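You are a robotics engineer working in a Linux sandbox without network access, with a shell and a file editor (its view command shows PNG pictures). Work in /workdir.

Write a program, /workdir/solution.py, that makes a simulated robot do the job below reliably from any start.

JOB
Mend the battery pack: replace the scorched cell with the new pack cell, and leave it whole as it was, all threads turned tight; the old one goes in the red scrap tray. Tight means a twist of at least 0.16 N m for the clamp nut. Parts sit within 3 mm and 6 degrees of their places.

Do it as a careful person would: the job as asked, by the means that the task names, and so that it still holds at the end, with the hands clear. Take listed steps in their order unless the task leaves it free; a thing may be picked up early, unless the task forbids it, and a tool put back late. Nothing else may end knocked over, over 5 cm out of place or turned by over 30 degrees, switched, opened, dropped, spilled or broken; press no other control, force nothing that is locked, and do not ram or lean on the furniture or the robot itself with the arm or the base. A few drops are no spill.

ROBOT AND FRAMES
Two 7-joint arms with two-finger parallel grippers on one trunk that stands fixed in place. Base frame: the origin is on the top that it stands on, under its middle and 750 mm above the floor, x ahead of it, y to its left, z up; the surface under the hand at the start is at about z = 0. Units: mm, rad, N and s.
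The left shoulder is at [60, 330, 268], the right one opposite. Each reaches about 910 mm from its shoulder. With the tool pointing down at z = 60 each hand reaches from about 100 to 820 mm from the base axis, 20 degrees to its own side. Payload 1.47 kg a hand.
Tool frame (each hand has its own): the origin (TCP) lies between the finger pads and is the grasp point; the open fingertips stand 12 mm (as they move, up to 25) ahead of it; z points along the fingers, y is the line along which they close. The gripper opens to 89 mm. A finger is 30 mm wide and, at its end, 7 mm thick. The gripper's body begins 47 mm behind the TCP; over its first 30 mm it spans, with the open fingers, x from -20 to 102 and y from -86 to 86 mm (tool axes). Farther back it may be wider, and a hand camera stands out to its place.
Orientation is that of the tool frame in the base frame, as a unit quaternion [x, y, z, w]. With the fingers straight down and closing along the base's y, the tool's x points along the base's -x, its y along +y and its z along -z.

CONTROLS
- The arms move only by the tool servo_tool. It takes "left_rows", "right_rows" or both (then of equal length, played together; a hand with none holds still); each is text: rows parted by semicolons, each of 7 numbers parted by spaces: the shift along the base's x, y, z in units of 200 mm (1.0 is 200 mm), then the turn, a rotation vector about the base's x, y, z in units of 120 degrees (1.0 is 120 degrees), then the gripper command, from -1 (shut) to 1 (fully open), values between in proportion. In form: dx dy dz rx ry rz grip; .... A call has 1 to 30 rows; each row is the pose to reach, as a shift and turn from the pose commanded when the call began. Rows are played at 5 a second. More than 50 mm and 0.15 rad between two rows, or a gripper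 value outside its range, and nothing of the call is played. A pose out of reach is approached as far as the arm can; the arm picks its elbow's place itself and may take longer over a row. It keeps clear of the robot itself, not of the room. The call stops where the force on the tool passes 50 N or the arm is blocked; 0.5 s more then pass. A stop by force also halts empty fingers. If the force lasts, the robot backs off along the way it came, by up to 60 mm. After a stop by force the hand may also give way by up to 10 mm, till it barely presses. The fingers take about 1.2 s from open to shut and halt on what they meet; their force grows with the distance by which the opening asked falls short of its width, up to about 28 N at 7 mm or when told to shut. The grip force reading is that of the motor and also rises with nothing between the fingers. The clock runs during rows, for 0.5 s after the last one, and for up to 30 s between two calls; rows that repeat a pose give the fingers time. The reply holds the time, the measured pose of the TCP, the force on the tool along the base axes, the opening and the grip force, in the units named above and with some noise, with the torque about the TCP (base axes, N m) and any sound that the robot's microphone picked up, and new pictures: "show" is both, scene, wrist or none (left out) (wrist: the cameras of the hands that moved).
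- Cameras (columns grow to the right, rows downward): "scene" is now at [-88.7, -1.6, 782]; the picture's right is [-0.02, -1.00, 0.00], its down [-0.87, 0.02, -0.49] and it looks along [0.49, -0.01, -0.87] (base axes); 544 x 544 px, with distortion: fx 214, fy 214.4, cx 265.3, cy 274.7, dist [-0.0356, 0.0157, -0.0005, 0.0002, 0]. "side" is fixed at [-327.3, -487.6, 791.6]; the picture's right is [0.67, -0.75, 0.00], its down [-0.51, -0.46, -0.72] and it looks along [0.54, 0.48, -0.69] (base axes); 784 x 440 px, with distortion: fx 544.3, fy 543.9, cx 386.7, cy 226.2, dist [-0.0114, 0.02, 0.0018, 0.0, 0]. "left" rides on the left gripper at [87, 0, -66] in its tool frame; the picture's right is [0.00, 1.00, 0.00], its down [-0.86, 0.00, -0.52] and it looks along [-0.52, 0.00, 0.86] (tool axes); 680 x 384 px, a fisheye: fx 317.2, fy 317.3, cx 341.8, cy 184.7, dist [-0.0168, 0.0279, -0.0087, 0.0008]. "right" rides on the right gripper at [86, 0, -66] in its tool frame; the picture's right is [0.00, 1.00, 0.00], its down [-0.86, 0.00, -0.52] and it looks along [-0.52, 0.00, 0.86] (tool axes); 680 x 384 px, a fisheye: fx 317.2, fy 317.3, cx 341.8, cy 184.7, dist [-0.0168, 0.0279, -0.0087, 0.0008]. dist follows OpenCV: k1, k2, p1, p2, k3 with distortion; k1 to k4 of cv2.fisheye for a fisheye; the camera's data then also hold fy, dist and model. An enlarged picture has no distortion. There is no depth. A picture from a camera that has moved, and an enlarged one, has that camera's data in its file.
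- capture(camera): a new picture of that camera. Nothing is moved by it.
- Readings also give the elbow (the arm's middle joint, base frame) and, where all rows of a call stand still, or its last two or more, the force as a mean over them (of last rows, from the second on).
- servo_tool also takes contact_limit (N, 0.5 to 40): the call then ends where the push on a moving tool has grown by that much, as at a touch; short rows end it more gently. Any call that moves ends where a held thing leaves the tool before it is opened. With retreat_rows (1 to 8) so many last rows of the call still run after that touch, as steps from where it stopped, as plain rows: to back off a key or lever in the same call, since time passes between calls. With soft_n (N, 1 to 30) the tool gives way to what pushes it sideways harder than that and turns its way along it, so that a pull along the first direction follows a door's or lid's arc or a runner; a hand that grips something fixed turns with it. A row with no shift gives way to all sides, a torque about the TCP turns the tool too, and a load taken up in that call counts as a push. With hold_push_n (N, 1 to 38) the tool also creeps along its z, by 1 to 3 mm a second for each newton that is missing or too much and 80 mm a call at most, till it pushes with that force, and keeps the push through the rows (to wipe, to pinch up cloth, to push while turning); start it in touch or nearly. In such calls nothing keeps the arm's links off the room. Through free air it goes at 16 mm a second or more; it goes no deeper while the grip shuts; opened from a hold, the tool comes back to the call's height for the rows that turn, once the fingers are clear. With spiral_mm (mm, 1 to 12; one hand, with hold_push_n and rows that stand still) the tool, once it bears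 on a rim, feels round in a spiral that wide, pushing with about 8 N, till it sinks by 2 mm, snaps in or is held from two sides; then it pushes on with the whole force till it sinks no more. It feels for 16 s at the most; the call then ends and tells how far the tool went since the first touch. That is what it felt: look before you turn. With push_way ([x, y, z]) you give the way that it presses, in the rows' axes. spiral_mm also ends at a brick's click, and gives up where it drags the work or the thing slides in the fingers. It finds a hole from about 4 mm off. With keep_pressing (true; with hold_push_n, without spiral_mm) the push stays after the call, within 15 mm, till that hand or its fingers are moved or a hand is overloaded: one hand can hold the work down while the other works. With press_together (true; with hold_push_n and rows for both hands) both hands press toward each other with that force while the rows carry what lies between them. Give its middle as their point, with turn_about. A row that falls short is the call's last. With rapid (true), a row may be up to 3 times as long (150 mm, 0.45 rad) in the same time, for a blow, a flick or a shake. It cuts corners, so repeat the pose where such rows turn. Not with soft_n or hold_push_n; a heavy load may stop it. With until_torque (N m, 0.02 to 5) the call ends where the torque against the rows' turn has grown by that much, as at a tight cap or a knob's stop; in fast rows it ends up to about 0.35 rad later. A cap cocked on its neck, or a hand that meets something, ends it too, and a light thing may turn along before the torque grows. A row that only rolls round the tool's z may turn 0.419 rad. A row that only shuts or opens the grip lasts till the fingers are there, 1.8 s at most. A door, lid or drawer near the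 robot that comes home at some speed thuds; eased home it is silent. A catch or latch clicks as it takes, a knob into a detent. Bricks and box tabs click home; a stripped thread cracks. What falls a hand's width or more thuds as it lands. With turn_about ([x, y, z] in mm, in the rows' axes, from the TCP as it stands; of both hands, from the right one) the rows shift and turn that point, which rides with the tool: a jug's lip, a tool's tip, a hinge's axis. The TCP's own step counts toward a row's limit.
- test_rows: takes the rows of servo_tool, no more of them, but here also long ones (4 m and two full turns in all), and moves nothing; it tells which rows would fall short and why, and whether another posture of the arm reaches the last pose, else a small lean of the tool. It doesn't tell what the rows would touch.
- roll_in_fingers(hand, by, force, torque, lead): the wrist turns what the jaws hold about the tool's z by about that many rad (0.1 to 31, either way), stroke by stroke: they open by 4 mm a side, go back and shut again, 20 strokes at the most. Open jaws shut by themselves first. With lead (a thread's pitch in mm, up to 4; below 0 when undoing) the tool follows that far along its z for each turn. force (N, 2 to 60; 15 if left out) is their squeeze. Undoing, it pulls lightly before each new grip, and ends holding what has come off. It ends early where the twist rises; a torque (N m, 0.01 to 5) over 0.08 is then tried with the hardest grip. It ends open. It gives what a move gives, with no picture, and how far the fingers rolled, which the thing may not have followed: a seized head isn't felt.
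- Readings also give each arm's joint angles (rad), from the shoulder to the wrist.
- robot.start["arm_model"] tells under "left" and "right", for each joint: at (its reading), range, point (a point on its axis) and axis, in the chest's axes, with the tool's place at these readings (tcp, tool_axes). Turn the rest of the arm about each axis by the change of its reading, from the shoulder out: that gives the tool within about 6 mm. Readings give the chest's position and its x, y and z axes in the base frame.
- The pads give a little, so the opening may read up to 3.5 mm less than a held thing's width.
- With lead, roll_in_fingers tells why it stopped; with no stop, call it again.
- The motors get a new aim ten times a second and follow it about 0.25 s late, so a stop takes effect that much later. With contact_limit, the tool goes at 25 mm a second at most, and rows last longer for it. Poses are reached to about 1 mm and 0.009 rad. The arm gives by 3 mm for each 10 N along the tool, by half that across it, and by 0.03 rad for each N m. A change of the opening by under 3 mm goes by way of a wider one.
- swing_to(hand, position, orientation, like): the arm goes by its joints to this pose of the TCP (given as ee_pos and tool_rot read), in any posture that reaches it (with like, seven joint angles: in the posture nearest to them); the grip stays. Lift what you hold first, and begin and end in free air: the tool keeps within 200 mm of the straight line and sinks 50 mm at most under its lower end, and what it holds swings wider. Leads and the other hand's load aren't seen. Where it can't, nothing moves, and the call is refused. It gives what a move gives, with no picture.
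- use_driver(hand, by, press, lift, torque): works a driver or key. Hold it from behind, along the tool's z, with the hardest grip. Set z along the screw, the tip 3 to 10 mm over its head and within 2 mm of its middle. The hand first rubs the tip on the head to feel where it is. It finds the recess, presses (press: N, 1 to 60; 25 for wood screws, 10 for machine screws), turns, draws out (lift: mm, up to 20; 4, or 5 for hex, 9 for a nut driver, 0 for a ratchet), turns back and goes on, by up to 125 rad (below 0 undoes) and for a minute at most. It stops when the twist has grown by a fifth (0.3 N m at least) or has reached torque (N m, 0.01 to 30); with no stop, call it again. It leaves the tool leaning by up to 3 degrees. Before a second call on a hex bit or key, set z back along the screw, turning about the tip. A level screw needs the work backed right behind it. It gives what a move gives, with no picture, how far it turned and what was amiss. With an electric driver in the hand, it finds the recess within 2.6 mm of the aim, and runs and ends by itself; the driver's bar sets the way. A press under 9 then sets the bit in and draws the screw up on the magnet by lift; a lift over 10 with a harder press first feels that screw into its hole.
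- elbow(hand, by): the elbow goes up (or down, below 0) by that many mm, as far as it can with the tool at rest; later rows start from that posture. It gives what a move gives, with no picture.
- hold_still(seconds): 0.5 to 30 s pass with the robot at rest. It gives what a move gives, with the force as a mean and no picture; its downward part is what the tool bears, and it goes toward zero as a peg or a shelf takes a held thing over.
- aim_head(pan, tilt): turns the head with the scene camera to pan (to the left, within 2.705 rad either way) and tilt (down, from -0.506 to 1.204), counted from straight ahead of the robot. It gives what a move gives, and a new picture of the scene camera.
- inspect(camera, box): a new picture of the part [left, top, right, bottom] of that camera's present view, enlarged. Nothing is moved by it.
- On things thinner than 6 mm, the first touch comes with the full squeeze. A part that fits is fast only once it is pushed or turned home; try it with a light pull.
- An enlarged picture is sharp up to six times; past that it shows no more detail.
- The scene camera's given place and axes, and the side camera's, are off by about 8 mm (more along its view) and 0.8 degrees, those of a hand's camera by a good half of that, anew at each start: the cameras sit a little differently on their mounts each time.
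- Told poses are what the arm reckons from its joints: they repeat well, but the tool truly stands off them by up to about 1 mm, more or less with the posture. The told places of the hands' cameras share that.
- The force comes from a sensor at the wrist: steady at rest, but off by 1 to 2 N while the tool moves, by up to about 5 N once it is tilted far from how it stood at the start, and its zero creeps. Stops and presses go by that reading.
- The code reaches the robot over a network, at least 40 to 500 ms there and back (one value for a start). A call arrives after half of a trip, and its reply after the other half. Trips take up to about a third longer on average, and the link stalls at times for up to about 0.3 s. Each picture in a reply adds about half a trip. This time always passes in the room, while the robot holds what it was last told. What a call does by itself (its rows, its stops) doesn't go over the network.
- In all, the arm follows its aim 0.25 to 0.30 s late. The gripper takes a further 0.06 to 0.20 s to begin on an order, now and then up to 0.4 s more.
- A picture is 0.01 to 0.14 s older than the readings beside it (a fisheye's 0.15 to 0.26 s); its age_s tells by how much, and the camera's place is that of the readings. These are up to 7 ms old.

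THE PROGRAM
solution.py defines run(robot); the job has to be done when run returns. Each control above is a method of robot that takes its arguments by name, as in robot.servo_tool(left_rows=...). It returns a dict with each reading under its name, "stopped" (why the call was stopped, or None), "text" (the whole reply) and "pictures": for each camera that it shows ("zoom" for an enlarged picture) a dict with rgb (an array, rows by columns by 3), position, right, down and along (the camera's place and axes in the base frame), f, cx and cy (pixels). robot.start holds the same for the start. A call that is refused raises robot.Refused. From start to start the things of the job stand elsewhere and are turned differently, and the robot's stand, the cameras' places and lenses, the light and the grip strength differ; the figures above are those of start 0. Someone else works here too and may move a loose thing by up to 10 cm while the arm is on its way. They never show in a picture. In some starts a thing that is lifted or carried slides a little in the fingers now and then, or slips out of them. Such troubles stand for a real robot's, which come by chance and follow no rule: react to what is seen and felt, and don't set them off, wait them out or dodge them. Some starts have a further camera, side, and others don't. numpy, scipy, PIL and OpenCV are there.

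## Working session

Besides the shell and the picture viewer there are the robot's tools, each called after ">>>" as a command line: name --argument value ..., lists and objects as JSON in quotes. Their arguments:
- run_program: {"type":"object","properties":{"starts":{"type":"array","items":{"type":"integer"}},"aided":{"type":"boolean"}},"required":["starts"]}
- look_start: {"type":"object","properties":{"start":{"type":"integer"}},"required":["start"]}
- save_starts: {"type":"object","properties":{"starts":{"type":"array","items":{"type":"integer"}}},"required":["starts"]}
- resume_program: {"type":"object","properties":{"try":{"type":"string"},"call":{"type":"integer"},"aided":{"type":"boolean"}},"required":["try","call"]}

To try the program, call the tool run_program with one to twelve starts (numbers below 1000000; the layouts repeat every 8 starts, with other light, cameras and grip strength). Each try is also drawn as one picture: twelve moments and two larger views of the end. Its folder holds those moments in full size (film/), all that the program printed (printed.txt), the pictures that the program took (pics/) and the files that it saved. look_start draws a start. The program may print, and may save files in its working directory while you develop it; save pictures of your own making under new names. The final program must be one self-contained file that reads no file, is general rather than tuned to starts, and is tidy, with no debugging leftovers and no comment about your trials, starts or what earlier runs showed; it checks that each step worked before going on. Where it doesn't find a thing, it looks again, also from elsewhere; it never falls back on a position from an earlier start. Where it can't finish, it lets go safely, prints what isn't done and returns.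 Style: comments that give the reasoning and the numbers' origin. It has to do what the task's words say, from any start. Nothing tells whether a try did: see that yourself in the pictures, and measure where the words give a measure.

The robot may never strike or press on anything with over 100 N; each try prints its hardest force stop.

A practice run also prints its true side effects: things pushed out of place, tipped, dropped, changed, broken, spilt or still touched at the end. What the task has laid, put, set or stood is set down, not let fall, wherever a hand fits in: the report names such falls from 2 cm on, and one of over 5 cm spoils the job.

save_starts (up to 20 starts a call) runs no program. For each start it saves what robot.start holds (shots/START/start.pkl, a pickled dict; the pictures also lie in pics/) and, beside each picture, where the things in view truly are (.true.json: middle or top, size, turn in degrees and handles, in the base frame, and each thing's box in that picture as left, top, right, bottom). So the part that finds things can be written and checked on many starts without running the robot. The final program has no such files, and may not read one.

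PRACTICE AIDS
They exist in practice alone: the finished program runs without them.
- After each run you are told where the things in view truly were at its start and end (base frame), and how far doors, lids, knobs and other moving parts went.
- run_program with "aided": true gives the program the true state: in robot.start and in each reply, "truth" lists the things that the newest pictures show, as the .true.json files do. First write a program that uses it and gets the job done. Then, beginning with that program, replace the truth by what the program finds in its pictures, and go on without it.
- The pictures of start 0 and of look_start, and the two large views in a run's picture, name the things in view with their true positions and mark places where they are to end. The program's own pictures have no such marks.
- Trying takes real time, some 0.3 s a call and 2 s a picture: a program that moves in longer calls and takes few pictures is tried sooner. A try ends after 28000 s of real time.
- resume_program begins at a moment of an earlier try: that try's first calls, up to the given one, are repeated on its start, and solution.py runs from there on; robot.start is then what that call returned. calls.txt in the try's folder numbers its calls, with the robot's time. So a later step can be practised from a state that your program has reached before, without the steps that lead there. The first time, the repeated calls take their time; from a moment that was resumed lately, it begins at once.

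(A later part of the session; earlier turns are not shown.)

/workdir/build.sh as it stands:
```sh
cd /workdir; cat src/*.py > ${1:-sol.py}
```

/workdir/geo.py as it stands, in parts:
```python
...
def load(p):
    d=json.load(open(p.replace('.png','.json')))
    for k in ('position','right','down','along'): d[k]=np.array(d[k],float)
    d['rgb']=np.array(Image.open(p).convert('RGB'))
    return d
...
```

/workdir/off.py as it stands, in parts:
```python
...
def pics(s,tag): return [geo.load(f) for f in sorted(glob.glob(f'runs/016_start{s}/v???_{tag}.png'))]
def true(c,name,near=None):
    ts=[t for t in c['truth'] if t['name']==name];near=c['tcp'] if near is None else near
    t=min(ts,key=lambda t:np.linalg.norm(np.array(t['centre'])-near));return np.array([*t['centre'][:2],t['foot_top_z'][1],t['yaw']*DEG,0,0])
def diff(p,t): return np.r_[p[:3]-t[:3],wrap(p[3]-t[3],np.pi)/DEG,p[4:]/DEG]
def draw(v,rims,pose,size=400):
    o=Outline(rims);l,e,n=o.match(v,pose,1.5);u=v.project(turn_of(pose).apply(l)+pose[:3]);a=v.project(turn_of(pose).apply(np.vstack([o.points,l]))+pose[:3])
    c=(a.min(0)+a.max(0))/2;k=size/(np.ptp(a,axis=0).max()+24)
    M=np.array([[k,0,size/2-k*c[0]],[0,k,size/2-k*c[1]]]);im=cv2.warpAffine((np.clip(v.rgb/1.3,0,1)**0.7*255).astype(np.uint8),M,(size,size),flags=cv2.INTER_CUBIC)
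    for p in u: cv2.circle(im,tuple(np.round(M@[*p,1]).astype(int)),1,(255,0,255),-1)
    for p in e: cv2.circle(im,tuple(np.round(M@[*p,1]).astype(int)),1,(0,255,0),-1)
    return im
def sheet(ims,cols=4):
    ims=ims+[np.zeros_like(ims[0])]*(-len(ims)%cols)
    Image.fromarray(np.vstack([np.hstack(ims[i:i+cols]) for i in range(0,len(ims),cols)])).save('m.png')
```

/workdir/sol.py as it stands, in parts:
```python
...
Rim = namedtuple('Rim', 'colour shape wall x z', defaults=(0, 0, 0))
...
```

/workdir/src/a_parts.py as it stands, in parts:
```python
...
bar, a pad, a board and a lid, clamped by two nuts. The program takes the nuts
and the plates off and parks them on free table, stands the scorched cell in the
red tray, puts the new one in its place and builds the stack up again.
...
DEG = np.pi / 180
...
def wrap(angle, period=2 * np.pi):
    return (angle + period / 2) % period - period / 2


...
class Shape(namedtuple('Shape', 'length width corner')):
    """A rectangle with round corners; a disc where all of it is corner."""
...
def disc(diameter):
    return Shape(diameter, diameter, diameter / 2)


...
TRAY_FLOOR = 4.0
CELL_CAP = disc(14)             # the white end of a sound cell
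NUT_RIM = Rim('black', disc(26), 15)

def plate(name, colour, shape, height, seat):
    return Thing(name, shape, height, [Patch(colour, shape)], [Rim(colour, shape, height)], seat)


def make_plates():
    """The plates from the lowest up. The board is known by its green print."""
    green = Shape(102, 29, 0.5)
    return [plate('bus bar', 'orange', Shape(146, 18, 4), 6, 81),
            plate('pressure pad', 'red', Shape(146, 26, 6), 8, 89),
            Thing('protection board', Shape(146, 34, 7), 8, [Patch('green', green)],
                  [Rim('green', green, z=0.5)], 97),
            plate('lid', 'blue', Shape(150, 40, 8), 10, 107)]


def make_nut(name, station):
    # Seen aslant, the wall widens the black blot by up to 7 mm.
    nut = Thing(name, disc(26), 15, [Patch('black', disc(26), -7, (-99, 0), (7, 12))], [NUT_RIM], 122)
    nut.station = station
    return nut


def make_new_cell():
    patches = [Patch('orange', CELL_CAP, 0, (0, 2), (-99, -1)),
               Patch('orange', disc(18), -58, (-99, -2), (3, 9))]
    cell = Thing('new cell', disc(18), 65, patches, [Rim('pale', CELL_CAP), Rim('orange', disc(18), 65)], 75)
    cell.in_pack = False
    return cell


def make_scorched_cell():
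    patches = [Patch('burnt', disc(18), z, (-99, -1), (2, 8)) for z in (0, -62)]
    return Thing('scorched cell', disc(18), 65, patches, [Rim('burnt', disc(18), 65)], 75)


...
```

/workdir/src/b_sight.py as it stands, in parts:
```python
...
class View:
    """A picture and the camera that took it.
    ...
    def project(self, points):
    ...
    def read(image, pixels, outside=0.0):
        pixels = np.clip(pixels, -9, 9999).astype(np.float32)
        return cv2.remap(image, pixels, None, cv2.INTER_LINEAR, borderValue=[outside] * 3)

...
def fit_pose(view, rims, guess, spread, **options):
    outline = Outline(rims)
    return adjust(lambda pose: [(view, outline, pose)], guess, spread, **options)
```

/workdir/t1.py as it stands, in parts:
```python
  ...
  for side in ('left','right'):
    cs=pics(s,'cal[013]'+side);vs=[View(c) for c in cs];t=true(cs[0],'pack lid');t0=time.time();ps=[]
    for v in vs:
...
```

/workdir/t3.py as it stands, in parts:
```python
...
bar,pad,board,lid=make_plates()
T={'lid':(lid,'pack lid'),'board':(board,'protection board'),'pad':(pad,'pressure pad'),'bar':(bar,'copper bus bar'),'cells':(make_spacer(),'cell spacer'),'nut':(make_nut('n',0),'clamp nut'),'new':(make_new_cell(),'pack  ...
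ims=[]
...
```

View /workdir/m.png

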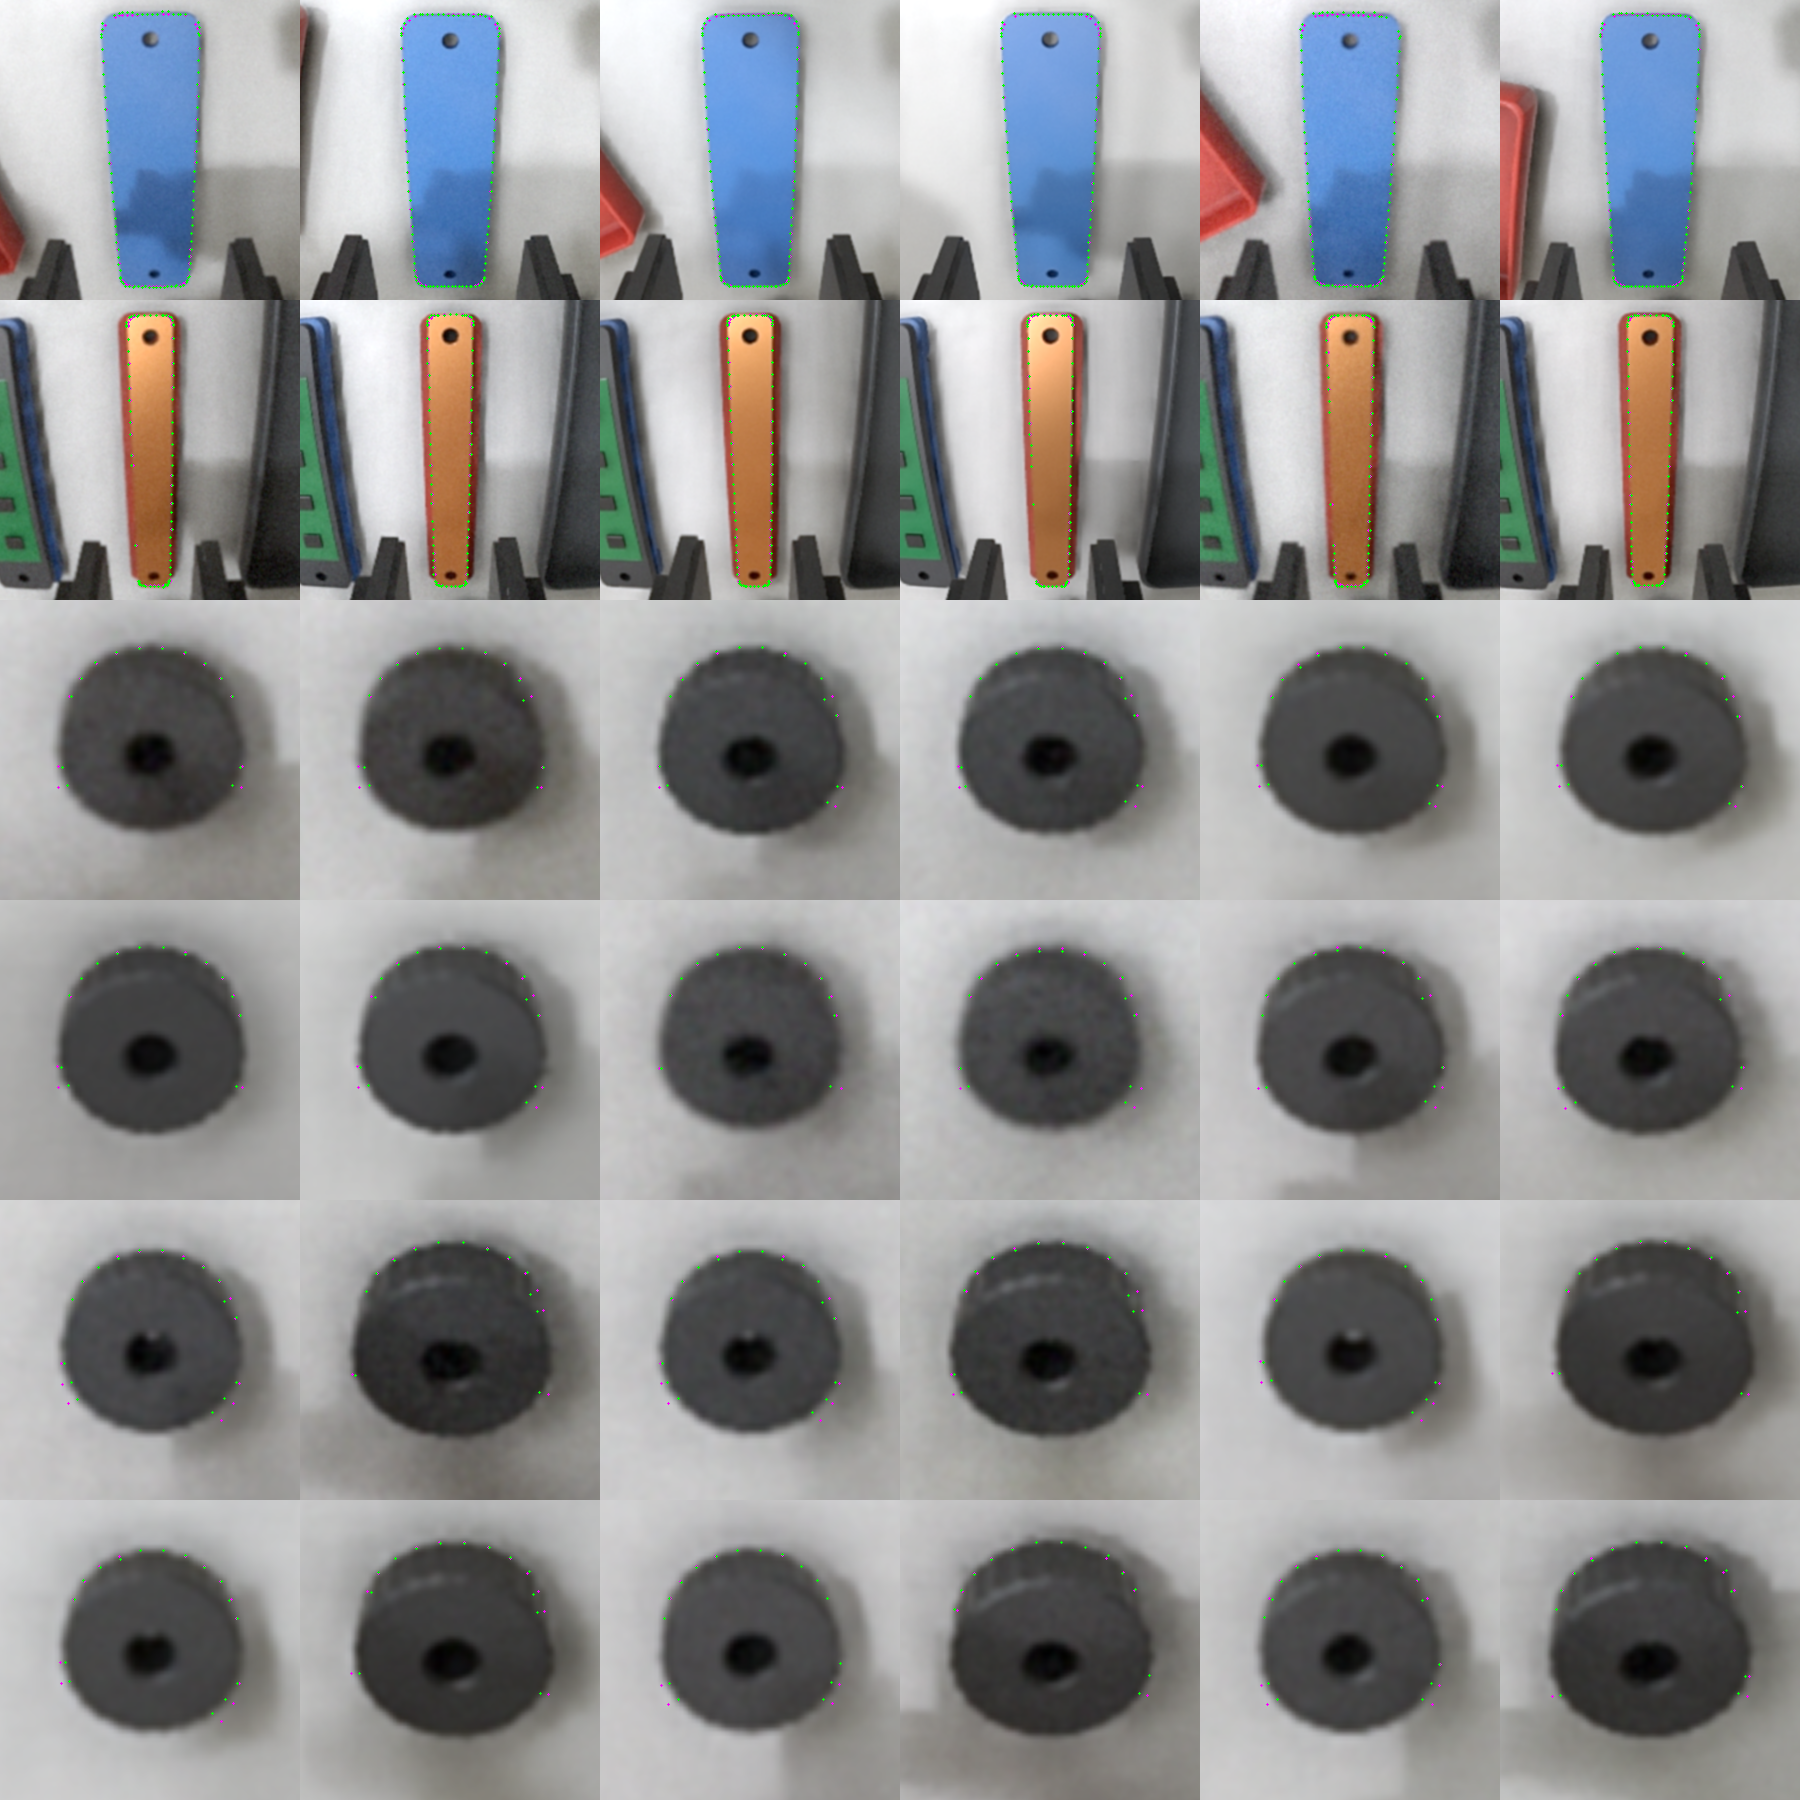

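```bash
cd /workdir && python3 - <<'E'
from off import *
import pickle
FIX=pickle.load(open('fix.pkl','rb'))
ims=[]
def g(a): return (np.clip(a/255.,0,1)**0.5*255).astype(np.uint8)
for s in (18,19,23):
    for tag in ('heldz_nut','overz_nut'):
        ims.append(cv2.resize(g(pics(s,tag)[-1]['rgb']),(400,400)))
for s,tag in ((19,'parked_pad'),(18,'fetch_lid')):
    c=pics(s,tag)[-1];v=View(c,FIX[s,'right']);t=true(c,'clamp nut');u=v.project(t[:3]).astype(int)
    ims.append(cv2.resize(g(c['rgb'][u[1]-28:u[1]+22,u[0]-25:u[0]+25]),(400,400),interpolation=cv2.INTER_CUBIC));print([x for x in c['truth'] if x['name']=='clamp nut'][0])
sheet(ims,4)
E
```

```text
{'name': 'clamp nut', 'centre': [410.0, -471.0, 8.0], 'size': [26.0, 26.0, 15.0], 'yaw': 52.0, 'tilt': 0, 'foot_top_z': [0.0, 15.0]}
{'name': 'clamp nut', 'centre': [410.0, -470.0, 8.0], 'size': [26.0, 26.0, 15.0], 'yaw': 55.0, 'tilt': 0, 'foot_top_z': [0.0, 15.0]}
```

View /workdir/m.png

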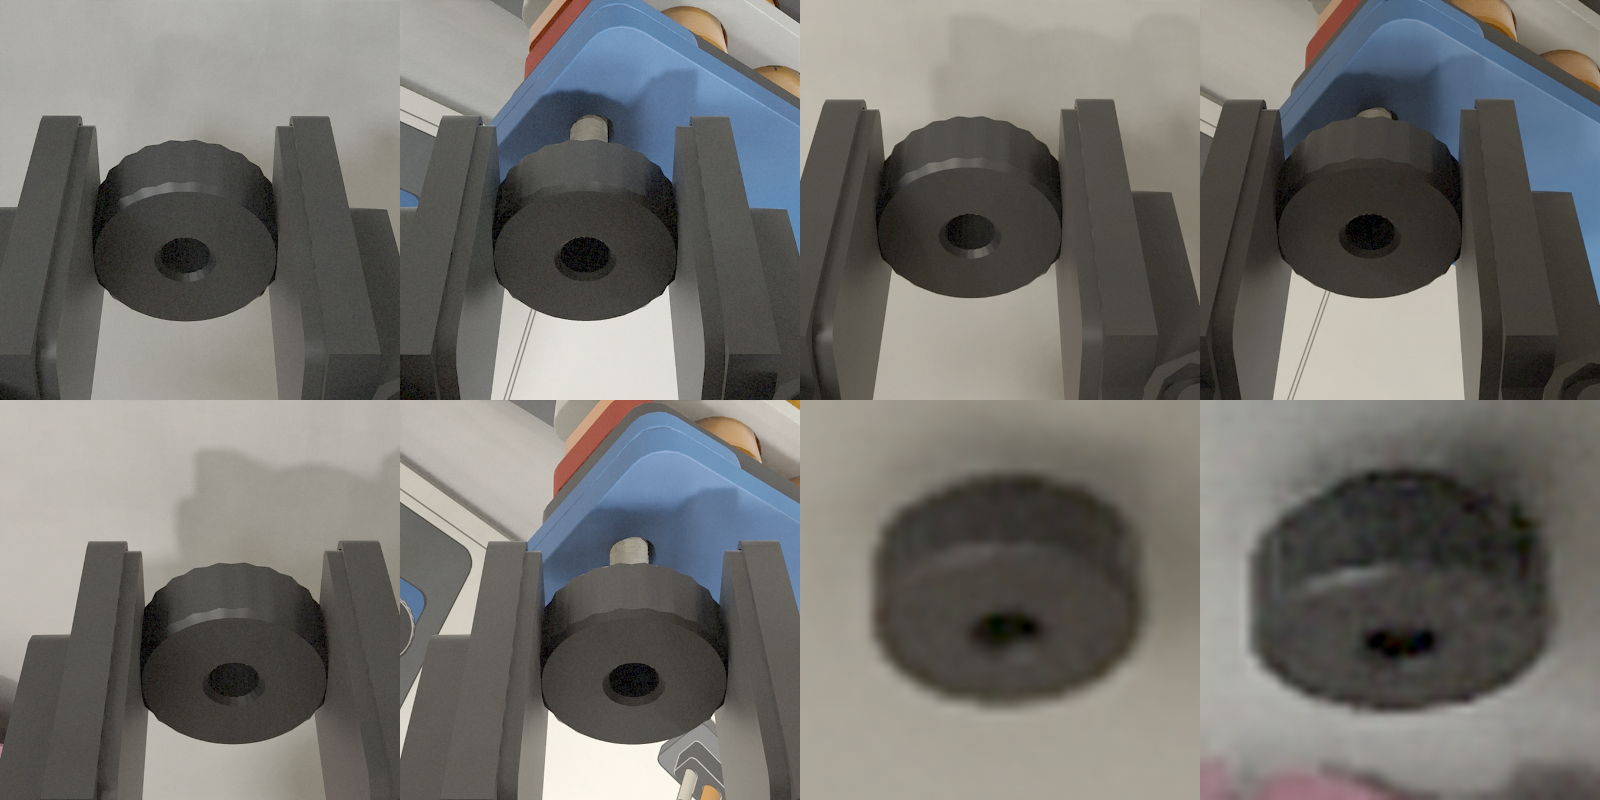

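```bash
cd /workdir && cat > t5.py <<'E'
from off import *
import pickle
FIX=pickle.load(open('fix.pkl','rb'))
V=[(View(c,FIX[s,'right']),true(c,'clamp nut')) for s in (16,18,19,20,23) for tag in ('parked_nut','fetch_nut') for c in pics(s,tag)]
for d in (25.5,26):
  for z in (-0.5,-1):
    for w in (8,9,10):
        R=[fit_pose(v,[Rim('black',disc(d),w,0,z)],t,[5,5,0,0,0,0]) for v,t in V];e=np.array([p[1]-t[1] for (p,q),(v,t) in zip(R,V)])
        print(d,z,w,'%.2f %.2f q %.2f'%(e.mean(),e.std(),np.mean([q for p,q in R])))
V=[(View(c,FIX[s,c['side']]),true(c,'pack lid')) for s in (16,18,19,20,23) for tag in ('cal[24]right','cal[24]left') for c in pics(s,tag)]
for w in (0,2,4,6,8,10):
    R=[fit_pose(v,[Rim('blue',Shape(150,40,8),w)],t,[5,5,0,.1,0,0]) for v,t in V];e=np.array([(p[0]-t[0])*np.sign(v.origin[0]-t[0]) for (p,q),(v,t) in zip(R,V)])
    print(w,'%.2f %.2f q %.2f'%(e.mean(),e.std(),np.mean([q for p,q in R])))
V=[(View(c,FIX[s,c['side']]),true(c,'pack lid')) for s in (16,18,19,20,23) for tag in ('top_lid','parked_lid') for c in pics(s,tag)]
for r in (6,8,10):
  for z in (0,-1):
    print(r,z,np.mean([fit_pose(v,[Rim('blue',Shape(150,40,r),6,0,z)],t,[5,5,0,.1,0,0])[1] for v,t in V]))
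c=pics(19,'over_nut')[0];c2=pics(19,'cal2right')[0]
sheet([cv2.resize(c2['rgb'][30:230,170:490],(960,600),interpolation=cv2.INTER_CUBIC)],1)
E
python3 t5.py
```

```text
25.5 -0.5 8 0.04 0.42 q 0.94
25.5 -0.5 9 -0.21 0.43 q 0.95
25.5 -0.5 10 -0.50 0.44 q 0.86
25.5 -1 8 -0.25 0.41 q 0.95
25.5 -1 9 -0.50 0.43 q 0.95
25.5 -1 10 -0.78 0.44 q 0.89
26 -0.5 8 0.04 0.42 q 0.90
26 -0.5 9 -0.29 0.42 q 0.80
26 -0.5 10 -0.74 0.42 q 0.56
26 -1 8 -0.25 0.42 q 0.92
26 -1 9 -0.55 0.44 q 0.84
26 -1 10 -0.93 0.43 q 0.61
0 -0.13 0.63 q 0.52
2 -0.46 0.56 q 0.42
4 -0.38 0.65 q 0.33
6 -0.19 0.55 q 0.46
8 -0.46 0.69 q 0.42
10 -0.54 0.71 q 0.35
6 0 0.880188679245283
6 -1 0.7235849056603774
8 0 0.7630000000000001
8 -1 0.661
10 0 0.7489583333333334
10 -1 0.6677083333333333
```

View /workdir/m.png

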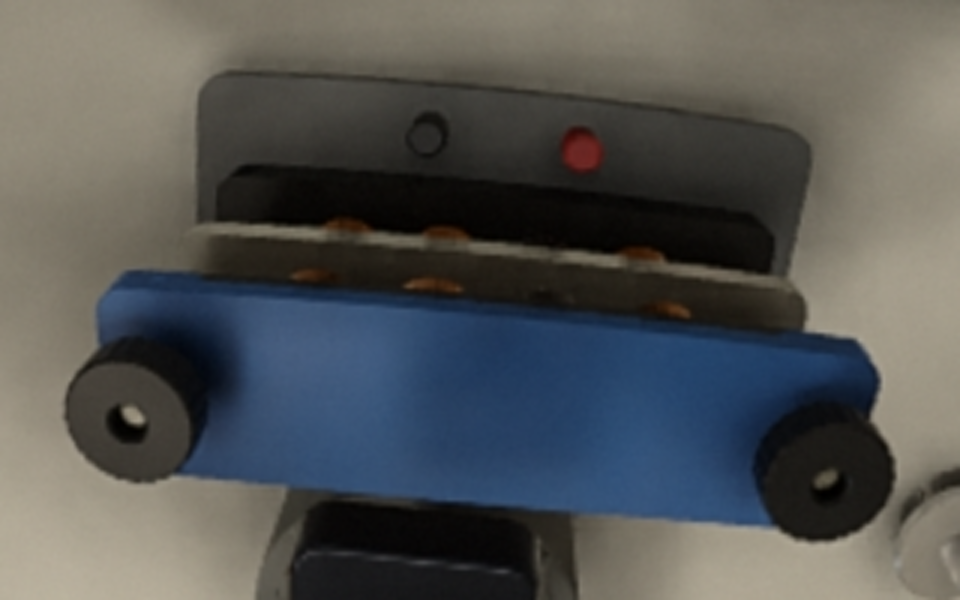

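```bash
cd /workdir && python3 - <<'E'
import re
p='src/a_parts.py';s=open(p).read()
s=s.replace("Rim('black', disc(26), 15)","Rim('black', disc(25.6), 8.5, z=-0.5)").replace("disc(14)  ","disc(14.5)").replace("Shape(102, 29, 0.5)","Shape(99.4, 27.8, 0.5)").replace("Shape(150, 40, 8)","Shape(150, 40, 6)").replace("[Rim(colour, shape, height)]","[Rim(colour, shape, 6)]")
open(p,'w').write(s)
E
bash build.sh; sed -i 's/z=15)/z=14.5)/' t1.py; python3 t1.py | grep -v '^ \|^\[' | cut -c1-110;  sed "s/cal\[013\]/cal?/; s/fix.pkl/fix5.pkl/" t1.py > t1b.py; python3 t1b.py | grep -v '^\[' | cut -c1-140 | tail -12
cat > t6.py <<'E'
from off import *
import pickle
FIX=pickle.load(open('fix.pkl','rb'))
bar,pad,board,lid=make_plates()
T={'lid':(lid,'pack lid'),'board':(board,'protection board'),'pad':(pad,'pressure pad'),'bar':(bar,'copper bus bar'),'nut':(make_nut('n',0),'clamp nut'),'new':(make_new_cell(),'pack cell'),'old':(make_scorched_cell(),'scorched cell')}
ims=[]
for tag in sys.argv[1:]:
    th,name=T[tag.split('_')[-1]];print(tag)
    for s in (16,18,19,20,21,23):
        for c,cw in list(zip(pics(s,tag),pics(s,tag.replace('z_','_'))))[-1:]:
            v=View(c,FIX[s,c['side']],View(cw).white);t=true(c,name)
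            g=t+[1.5,1.5,0,0,0,0]
            p,q=fit_pose(v,th.rims,g,[4,4,2,0 if th.round else .1,0,0])
            R=Rotation.from_quat(c['quat']);x=R.apply([1,0,0])
            print('  ',s,'err',R.inv().apply(p[:3]-t[:3]),'y %.2f'%R.inv().apply(p[:3]-c['tcp'])[1],'' if th.round else 'yaw %.2f'%(wrap(p[3]-np.arctan2(x[1],x[0]),np.pi)/DEG),'%.2f'%q);ims.append(draw(v,th.rims,p,300))
sheet(ims[:36],6)
E
python3 t6.py held_lid held_board held_bar heldz_nut held_new heldz_new held_old
```

```text
16 left [-0.16  0.01  0.   -0.82] fix [0.03 0.28 0.28] [-4.66 -2.19  0.63] q 0.68 first [0.07 0.15 0.19] [-4.1
16 right [ 0.48 -0.17  0.    0.04] fix [-0.18  0.04  0.  ] [ 0.91 -0.59 -0.71] q 0.59 first [-0.07  0.02 -0.01
18 left [-0.84 -0.81  0.   -0.66] fix [-0.46  0.42  0.24] [ 0.6  -2.67 -0.97] q 0.68 first [-0.29  0.27  0.14]
18 right [-0.22  0.45  0.   -0.73] fix [0.28 0.3  0.12] [2.44 0.6  0.19] q 0.67 first [0.16 0.22 0.07] [2.75 0
19 left [-0.51  0.35  0.    0.43] fix [0.01 0.36 0.2 ] [0.72 4.27 3.59] q 0.71 first [0.09 0.26 0.13] [1.12 4.
19 right [-0.22  0.28  0.    0.59] fix [-0.23  0.07 -0.08] [5.18 2.15 0.74] q 0.73 first [-0.1   0.1  -0.06] [
20 left [-0.26 -0.6   0.    0.01] fix [ 0.02 -0.03 -0.12] [ 4.34 -3.87 -2.16] q 0.66 first [ 0.11  0.03 -0.07]
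20 right [ 0.03 -0.03  0.   -0.22] fix [-0.23  0.09 -0.05] [ 4.74 -1.26  2.83] q 0.68 first [-0.11  0.09 -0.05
21 left [-0.04  0.45  0.    0.14] fix [-0.25  0.28  0.17] [0.11 1.9  1.23] q 0.71 first [-0.15  0.2   0.12] [0
21 right [ 1.3  -0.08  0.   -0.09] fix [-0.82 -0.14 -0.12] [ 2.73 -5.57 -4.84] q 0.56 first [-0.45 -0.07 -0.09
23 left [-0.77  0.22  0.   -0.63] fix [-0.65 -0.12 -0.05] [-1.01  7.75  5.27] q 0.59 first [-0.38 -0.12 -0.05]
23 right [-0.14 -0.12  0.   -0.47] fix [-0.45  0.13  0.17] [-3.66 -3.72  2.22] q 0.72 first [-0.23  0.05  0.11
20 left [-0.23 -0.5   0.    0.02] fix [ 0.02 -0.09 -0.16] [ 4.51 -3.83 -2.19] q 0.62 first [ 0.05 -0.03 -0.12] [ 4.26 -3.76 -2.16] 0.6s
     [ 0.13  0.19 -0.29  0.07] [-0.   -0.09  0.04  0.02] [-0.08 -0.   -0.17 -0.16] [-0.07 -0.03  0.08 -0.04] [-0.14  0.25  0.26  0.02]
20 right [-0.05  0.09  0.   -0.23] fix [ 0.17  0.07 -0.05] [4.74 0.4  2.96] q 0.64 first [ 0.05  0.08 -0.05] [ 4.73 -0.09  2.75] 0.6s
     [ 0.05  0.13 -0.05 -0.  ] [-0.04 -0.48 -0.06  0.03] [0.17 0.05 0.33 0.05] [ 0.06  0.3  -0.26 -0.04] [-0.23  0.14  0.12  0.04]
21 left [-0.03  0.51  0.    0.14] fix [-0.12  0.24  0.15] [0.22 2.51 1.5 ] q 0.69 first [-0.11  0.18  0.1 ] [0.4  2.51 1.37] 0.6s
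     [ 0.09  0.14 -0.41  0.04] [ 0.01  0.31 -0.21 -0.01] [ 0.34 -0.07  0.34 -0.  ] [-0.12 -0.36 -0.19 -0.  ] [-0.08  0.19  0.02 -0.04]
21 right [ 1.2  -0.02  0.   -0.07] fix [-0.82 -0.22 -0.18] [ 3.   -5.59 -4.77] q 0.52 first [-0.55 -0.14 -0.13] [ 2.68 -4.58 -4.58] 0.6s
     [ 0.03 -0.07 -0.08 -0.12] [ 0.07 -0.1  -0.16 -0.11] [-0.07 -0.07  0.12  0.24] [0.19 0.02 0.07 0.11] [ 0.03  0.17 -0.19 -0.14]
23 left [-0.82  0.23  0.   -0.6 ] fix [-0.77 -0.08 -0.04] [-1.25  7.24  5.23] q 0.58 first [-0.51 -0.15 -0.09] [-0.99  8.2   5.32] 0.6s
     [ 0.06  0.49 -0.41  0.08] [ 0.14 -0.21  0.36  0.01] [-0.19 -0.17  0.01 -0.01] [-0.04  0.08 -0.06 -0.05] [ 0.11  0.18 -0.39 -0.05]
23 right [-0.25 -0.02  0.   -0.47] fix [-0.47  0.04  0.09] [-3.33 -3.85  2.3 ] q 0.66 first [-0.32  0.    0.08] [-3.25 -3.32  2.33] 0.6s
     [-0.04 -0.01  0.26 -0.01] [ 0.1  -0.13 -0.17 -0.04] [-0.13  0.03  0.24  0.15] [ 0.09 -0.11 -0.08  0.08] [-0.11  0.2  -0.01 -0.1 ]
held_lid
   16 err [-0.47  0.64 -0.83] y 0.42 yaw 0.93 0.77
   18 err [ 1.11 -0.18 -1.14] y 0.09 yaw -0.34 0.89
   19 err [-0.22  0.27 -0.27] y 0.32 yaw 0.24 0.88
   20 err [-0.53  0.26 -0.87] y 0.18 yaw -0.13 0.90
   21 err [-1.54  1.18 -0.3 ] y 0.46 yaw -0.49 0.90
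   23 err [ 1.02 -0.41 -0.64] y -0.01 yaw 0.11 0.91
held_board
   16 err [0.81 0.29 0.76] y 0.01 yaw 0.80 0.81
   18 err [1.14 0.65 1.06] y 0.25 yaw -0.32 0.92
   19 err [0.99 0.09 0.99] y 0.53 yaw 0.09 0.90
   20 err [ 1.23 -0.1   1.41] y 0.37 yaw -0.24 0.94
   21 err [1.18 1.19 0.41] y 0.30 yaw -0.51 0.81
   23 err [ 1.47 -0.53  0.71] y -0.06 yaw 0.10 0.91
held_bar
   16 err [-0.39  0.18 -0.64] y 0.05 yaw 0.57 0.81
   18 err [ 0.8   0.12 -1.07] y 0.62 yaw -0.28 0.89
   19 err [-0.4   0.21 -0.12] y 0.48 yaw 0.22 0.93
   20 err [-0.05  0.27 -0.31] y 0.27 yaw -0.25 0.88
   21 err [-1.3   1.98  0.  ] y 0.50 yaw -0.27 0.85
   23 err [ 0.09  0.1  -1.68] y -0.05 yaw 0.18 0.84
heldz_nut
   16 err [ 0.02 -0.13 -1.02] y -0.00  0.88
   18 err [ 0.26  0.62 -0.77] y 0.74  0.92
   19 err [ 0.46  0.38 -0.58] y 0.77  0.92
   20 err [ 0.38  0.66 -0.71] y 0.47  0.92
   21 err [-0.74 -1.21 -1.08] y 0.19  0.92
   23 err [ 0.35 -0.01 -1.04] y 0.18  0.96
held_new
   18 err [-0.56  0.66  1.22] y 0.41  0.69
   19 err [-0.58 -0.99  1.6 ] y -0.57  0.58
   21 err [-1.16  0.09  1.7 ] y -0.09  0.65
   23 err [-1.02  0.28  1.  ] y 0.07  0.58
heldz_new
   18 err [-1.17  0.78  1.57] y 0.52  0.83
   19 err [-1.15 -0.82  1.78] y -0.40  0.79
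   21 err [-1.64  0.3   1.77] y 0.12  0.81
   23 err [-1.52  0.39  1.2 ] y 0.18  0.88
held_old
   16 err [-2.71  0.33  3.2 ] y 0.18  0.88
   18 err [-1.09  0.16  2.29] y 0.54  0.79
   19 err [-2.02  0.28  2.34] y 0.01  0.71
   20 err [-1.29 -0.3   3.28] y 0.13  0.83
   21 err [-1.82  2.09  0.53] y 2.11  0.58
   23 err [-2.23 -0.42  2.58] y 0.02  1.00
```

```bash
cd /workdir && sed -i "s/t\['foot_top_z'\]\[1\],/t['foot_top_z'][1]-2*(name=='protection board'),/" off.py && sed -i 's/Shape(99.4, 27.8, 0.5)/Shape(100.5, 28.2, 0.5)/; s/disc(14.5)/disc(14.2)/' src/a_parts.py && bash build.sh && cp fix5.pkl fix.pkl && python3 t3.py top_board done_board beside_lid:board done_pad beside_board:pad done_bar beside_pad:bar done_new:cells beside_bar:cells hole:cells done_lid beside_nut:lid | cut -c1-300; python3 t6.py held_board heldz_new | cut -c1-80; grep -n "" runs/016_start19/printed.txt | sed -n '228,246p' | sed 's/ q \[[^]]*\]//; s/  */ /g' | cut -c1-170
```

```text
top_board
   16 [0. 0.] [ 0.03  0.35 -0.02] 0.76   18 [0. 0.] [-0.38  0.22 -0.29] 0.80   19 [0. 0.] [-0.25  0.25  0.29] 0.70   20 [0. 0.] [ 0.03 -0.04 -0.16] 0.74   21 [ 0. -2.] [ 0.34 -0.58 -2.04] 0.35   23 [0. 0.] [-0.17 -0.32 -0.38] 0.68
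done_board
   18 [0. 0.] [ 0.4   0.53 -0.43] 0.77   19 [ 0. -2.] [ 0.58 -0.83  1.67] 0.58   23 [ 0. -2.] [-0.62 -0.57 -0.22] 0.89
beside_lid:board
   18 [-6. -4.] [-5.8  -3.22 -7.01] 0.06   19 [-6.  0.] [-7.4  -1.24  6.22] 0.18   23 [-2. -2.] [-3.74 -0.46  1.09] 0.27
done_pad
   18 [0. 0.] [ 0.11  0.63 -0.57] 0.89   19 [0. 0.] [-0.49 -0.09  0.28] 0.90   23 [0. 0.] [-0.3   0.15 -0.16] 0.83
beside_board:pad
   18 [0. 4.] [-0.18  0.96 -0.03] 0.46   19 [-4.  2.] [-4.92 -0.01 -2.7 ] 0.19   23 [0. 2.] [-0.61  0.03  0.2 ] 0.57
done_bar
   18 [0. 2.] [-0.43  0.4  -0.31] 0.91   19 [0. 0.] [ 0.02 -0.36  0.15] 0.92   23 [0. 0.] [-0.7   1.36 -0.23] 0.77
beside_pad:bar
   18 [ 0. -4.] [-1.38 -5.74  0.38] 0.31   19 [0. 0.] [-1.07 -0.1   0.56] 0.51   23 [0. 0.] [-0.74  0.36 -0.21] 0.39
done_new:cells
   18 [ 0. -2.] [-0.27 -0.93 -0.27] 0.63   19 [0. 4.] [-0.27  0.53  0.25] 0.64   23 [-2.  8.] [-2.45 10.69  0.03] 0.21
beside_bar:cells
   18 [0. 2.] [ 0.26  1.42 -0.35] 0.61   19 [0. 0.] [-0.54  0.06  0.27] 0.72   23 [0. 0.] [-0.12  0.17  0.02] 0.71
hole:cells
   18 [ 2. 16.] [ 0.78 14.94 -0.29] 0.31   19 [ 0. 18.] [-0.82 16.3   0.39] 0.28   21 [ 0. 18.] [ 0.43 18.78  0.17] 0.32   23 [-4. 20.] [-3.74 20.42  0.19] 0.22
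done_lid
   18 [0. 2.] [-0.15  0.25 -0.45] 0.84   19 [0. 0.] [-0.18 -0.62  0.13] 0.74   23 [0. 0.] [-0.22  0.3  -0.05] 0.85
beside_nut:lid
   18 [0. 2.] [-0.54  0.18 -0.18] 0.58   18 [2. 2.] [ 1.49  1.09 -1.44] 0.44   19 [0. 0.] [-0.7  -0.62  0.59] 0.52   19 [2. 0.] [ 2.48 -0.65 -1.82] 0.34   23 [0. 0.] [-0.52  0.03  0.12] 0.65   23 [0. 0.] [ 1.5  -0.09 -1.39] 0.50
held_board
   16 err [-0.08  0.24 -0.2 ] y -0.04 yaw 0.79 0.80
   18 err [0.14 0.6  0.11] y 0.20 yaw -0.34 0.93
   19 err [-0.35 -0.05 -0.06] y 0.40 yaw 0.11 0.93
   20 err [-1.   -0.21  0.71] y 0.26 yaw -0.21 0.94
   21 err [ 0.14  1.3  -0.62] y 0.42 yaw -0.40 0.80
   23 err [ 0.51 -0.3  -0.23] y 0.17 yaw 0.13 0.91
heldz_new
   18 err [-1.08  0.88  1.39] y 0.62  0.88
   19 err [-1.19 -0.65  1.76] y -0.22  0.83
   21 err [-1.87  0.28  1.66] y 0.10  0.81
   23 err [-1.44  0.27  1.58] y 0.06  0.83
228:282 649 t 551.4 r [106.9 52.6 137.3] yaw -233 e [ 0. -0.4 0.4] f [ 0. -0.2 0.4] tq 0.03 w 25.2 gf 27.2 
229:283 652 t 555.9 r [106.9 52.9 136.8] yaw 37 e [ 0. -0.1 -0.1] f [-1.1 1.2 -0.2] tq 0.03 w 25.2 gf 27.5 
230:284 659 t 559.0 r [107. 53.3 135.8] yaw -233 e [ 0.1 0.3 -0.3] f [-1.1 -0.3 0.4] tq 0.03 w 25.2 gf 27.1 
231:285 663 t 563.9 r [106.8 52.6 136.7] yaw 37 e [-0.1 -0.4 0.5] f [-0.7 2.7 0.1] tq 0.02 w 25.2 gf 26.5 
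232:286 671 t 567.0 r [107.4 52.7 135.9] yaw -233 e [ 0.5 -0.3 0.5] f [2. 0.2 2.8] tq -0.02 w 25.2 gf 26.7 
233:287 676 t 571.9 r [107.2 52.9 135.6] yaw 37 e [ 0.3 -0.1 0.2] f [-0.9 2.4 0.1] tq 0.0 w 25.2 gf 26.5 
234:288 684 t 575.0 r [106.9 52.9 134.8] yaw -233 e [ 0. -0.1 0.2] f [-0.7 0.7 0.1] tq 0.03 w 25.2 gf 26.8 
235:289 689 t 579.7 r [106.9 53. 134.6] yaw 37 e [ 0. 0. -0.1] f [-1.2 1. -0.2] tq 0.02 w 25.2 gf 27.1 
236:290 697 t 582.8 r [107.2 53.1 133.8] yaw -233 e [ 0.3 0.1 -0.1] f [-0.3 0.1 0.1] tq 0.02 w 25.2 gf 27.0 
237:291 702 t 587.7 r [106.9 52.9 133.4] yaw 37 e [ 0. -0.1 -0.5] f [-0.1 0.1 0.7] tq -0.01 w 25.2 gf 26.7 
238:292 713 t 591.2 r [107. 52.9 132.6] yaw -233 e [ 0.1 -0.1 -0.6] f [-0.7 0.4 0.2] tq 0.09 w 25.2 gf 27.4 
239:293 720 t 596.1 r [106.8 52.7 132.5] yaw 37 e [-0.1 -0.3 -0.7] f [-0.5 1.1 -0.2] tq 0.06 w 25.2 gf 26.8 
240:294 724 t 597.4 r [107.1 53.1 132.4] yaw -233 e [0.2 0.1 0. ] f [-0.9 1.6 -0.3] tq -0.04 w 25.2 gf 26.7 stopped in row 3 (right hand): the torque grew by the amount a
241:295 729 t 600.1 r [107.3 53.2 132.6] yaw -32 e [0.2 0.1 0.2] f [ 0.3 1.4 -0.2] tq -0.05 w 25.2 gf 27.7 
242:296 731 t 601.0 r [107.3 53.2 132.5] yaw -39 e [0.2 0.1 0.1] f [-0.1 1.1 0. ] tq 0.1 w 25.2 gf 26.7 
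243:297 734 t 601.9 r [107.3 53.2 132.5] yaw -45 e [0.2 0.1 0.1] f [ 0. -0.1 0.2] tq 0.13 w 25.2 gf 26.2 
244:298 737 t 602.8 r [107.3 53.2 132.4] yaw -52 e [0.2 0.1 0. ] f [-0.5 0.6 -0.1] tq 0.12 w 25.2 gf 26.5 
245:299 739 t 603.7 r [107.3 53.2 132.4] yaw -59 e [0.2 0.1 0. ] f [-0.1 0.1 0.1] tq 0.17 w 25.2 gf 26.6 
246:300 742 t 604.6 r [107.3 53.2 132.4] yaw -66 e [0.2 0.1 0. ] f [ 0.3 0.2 -0.1] tq 0.2 w 25.2 gf 27.3 
```

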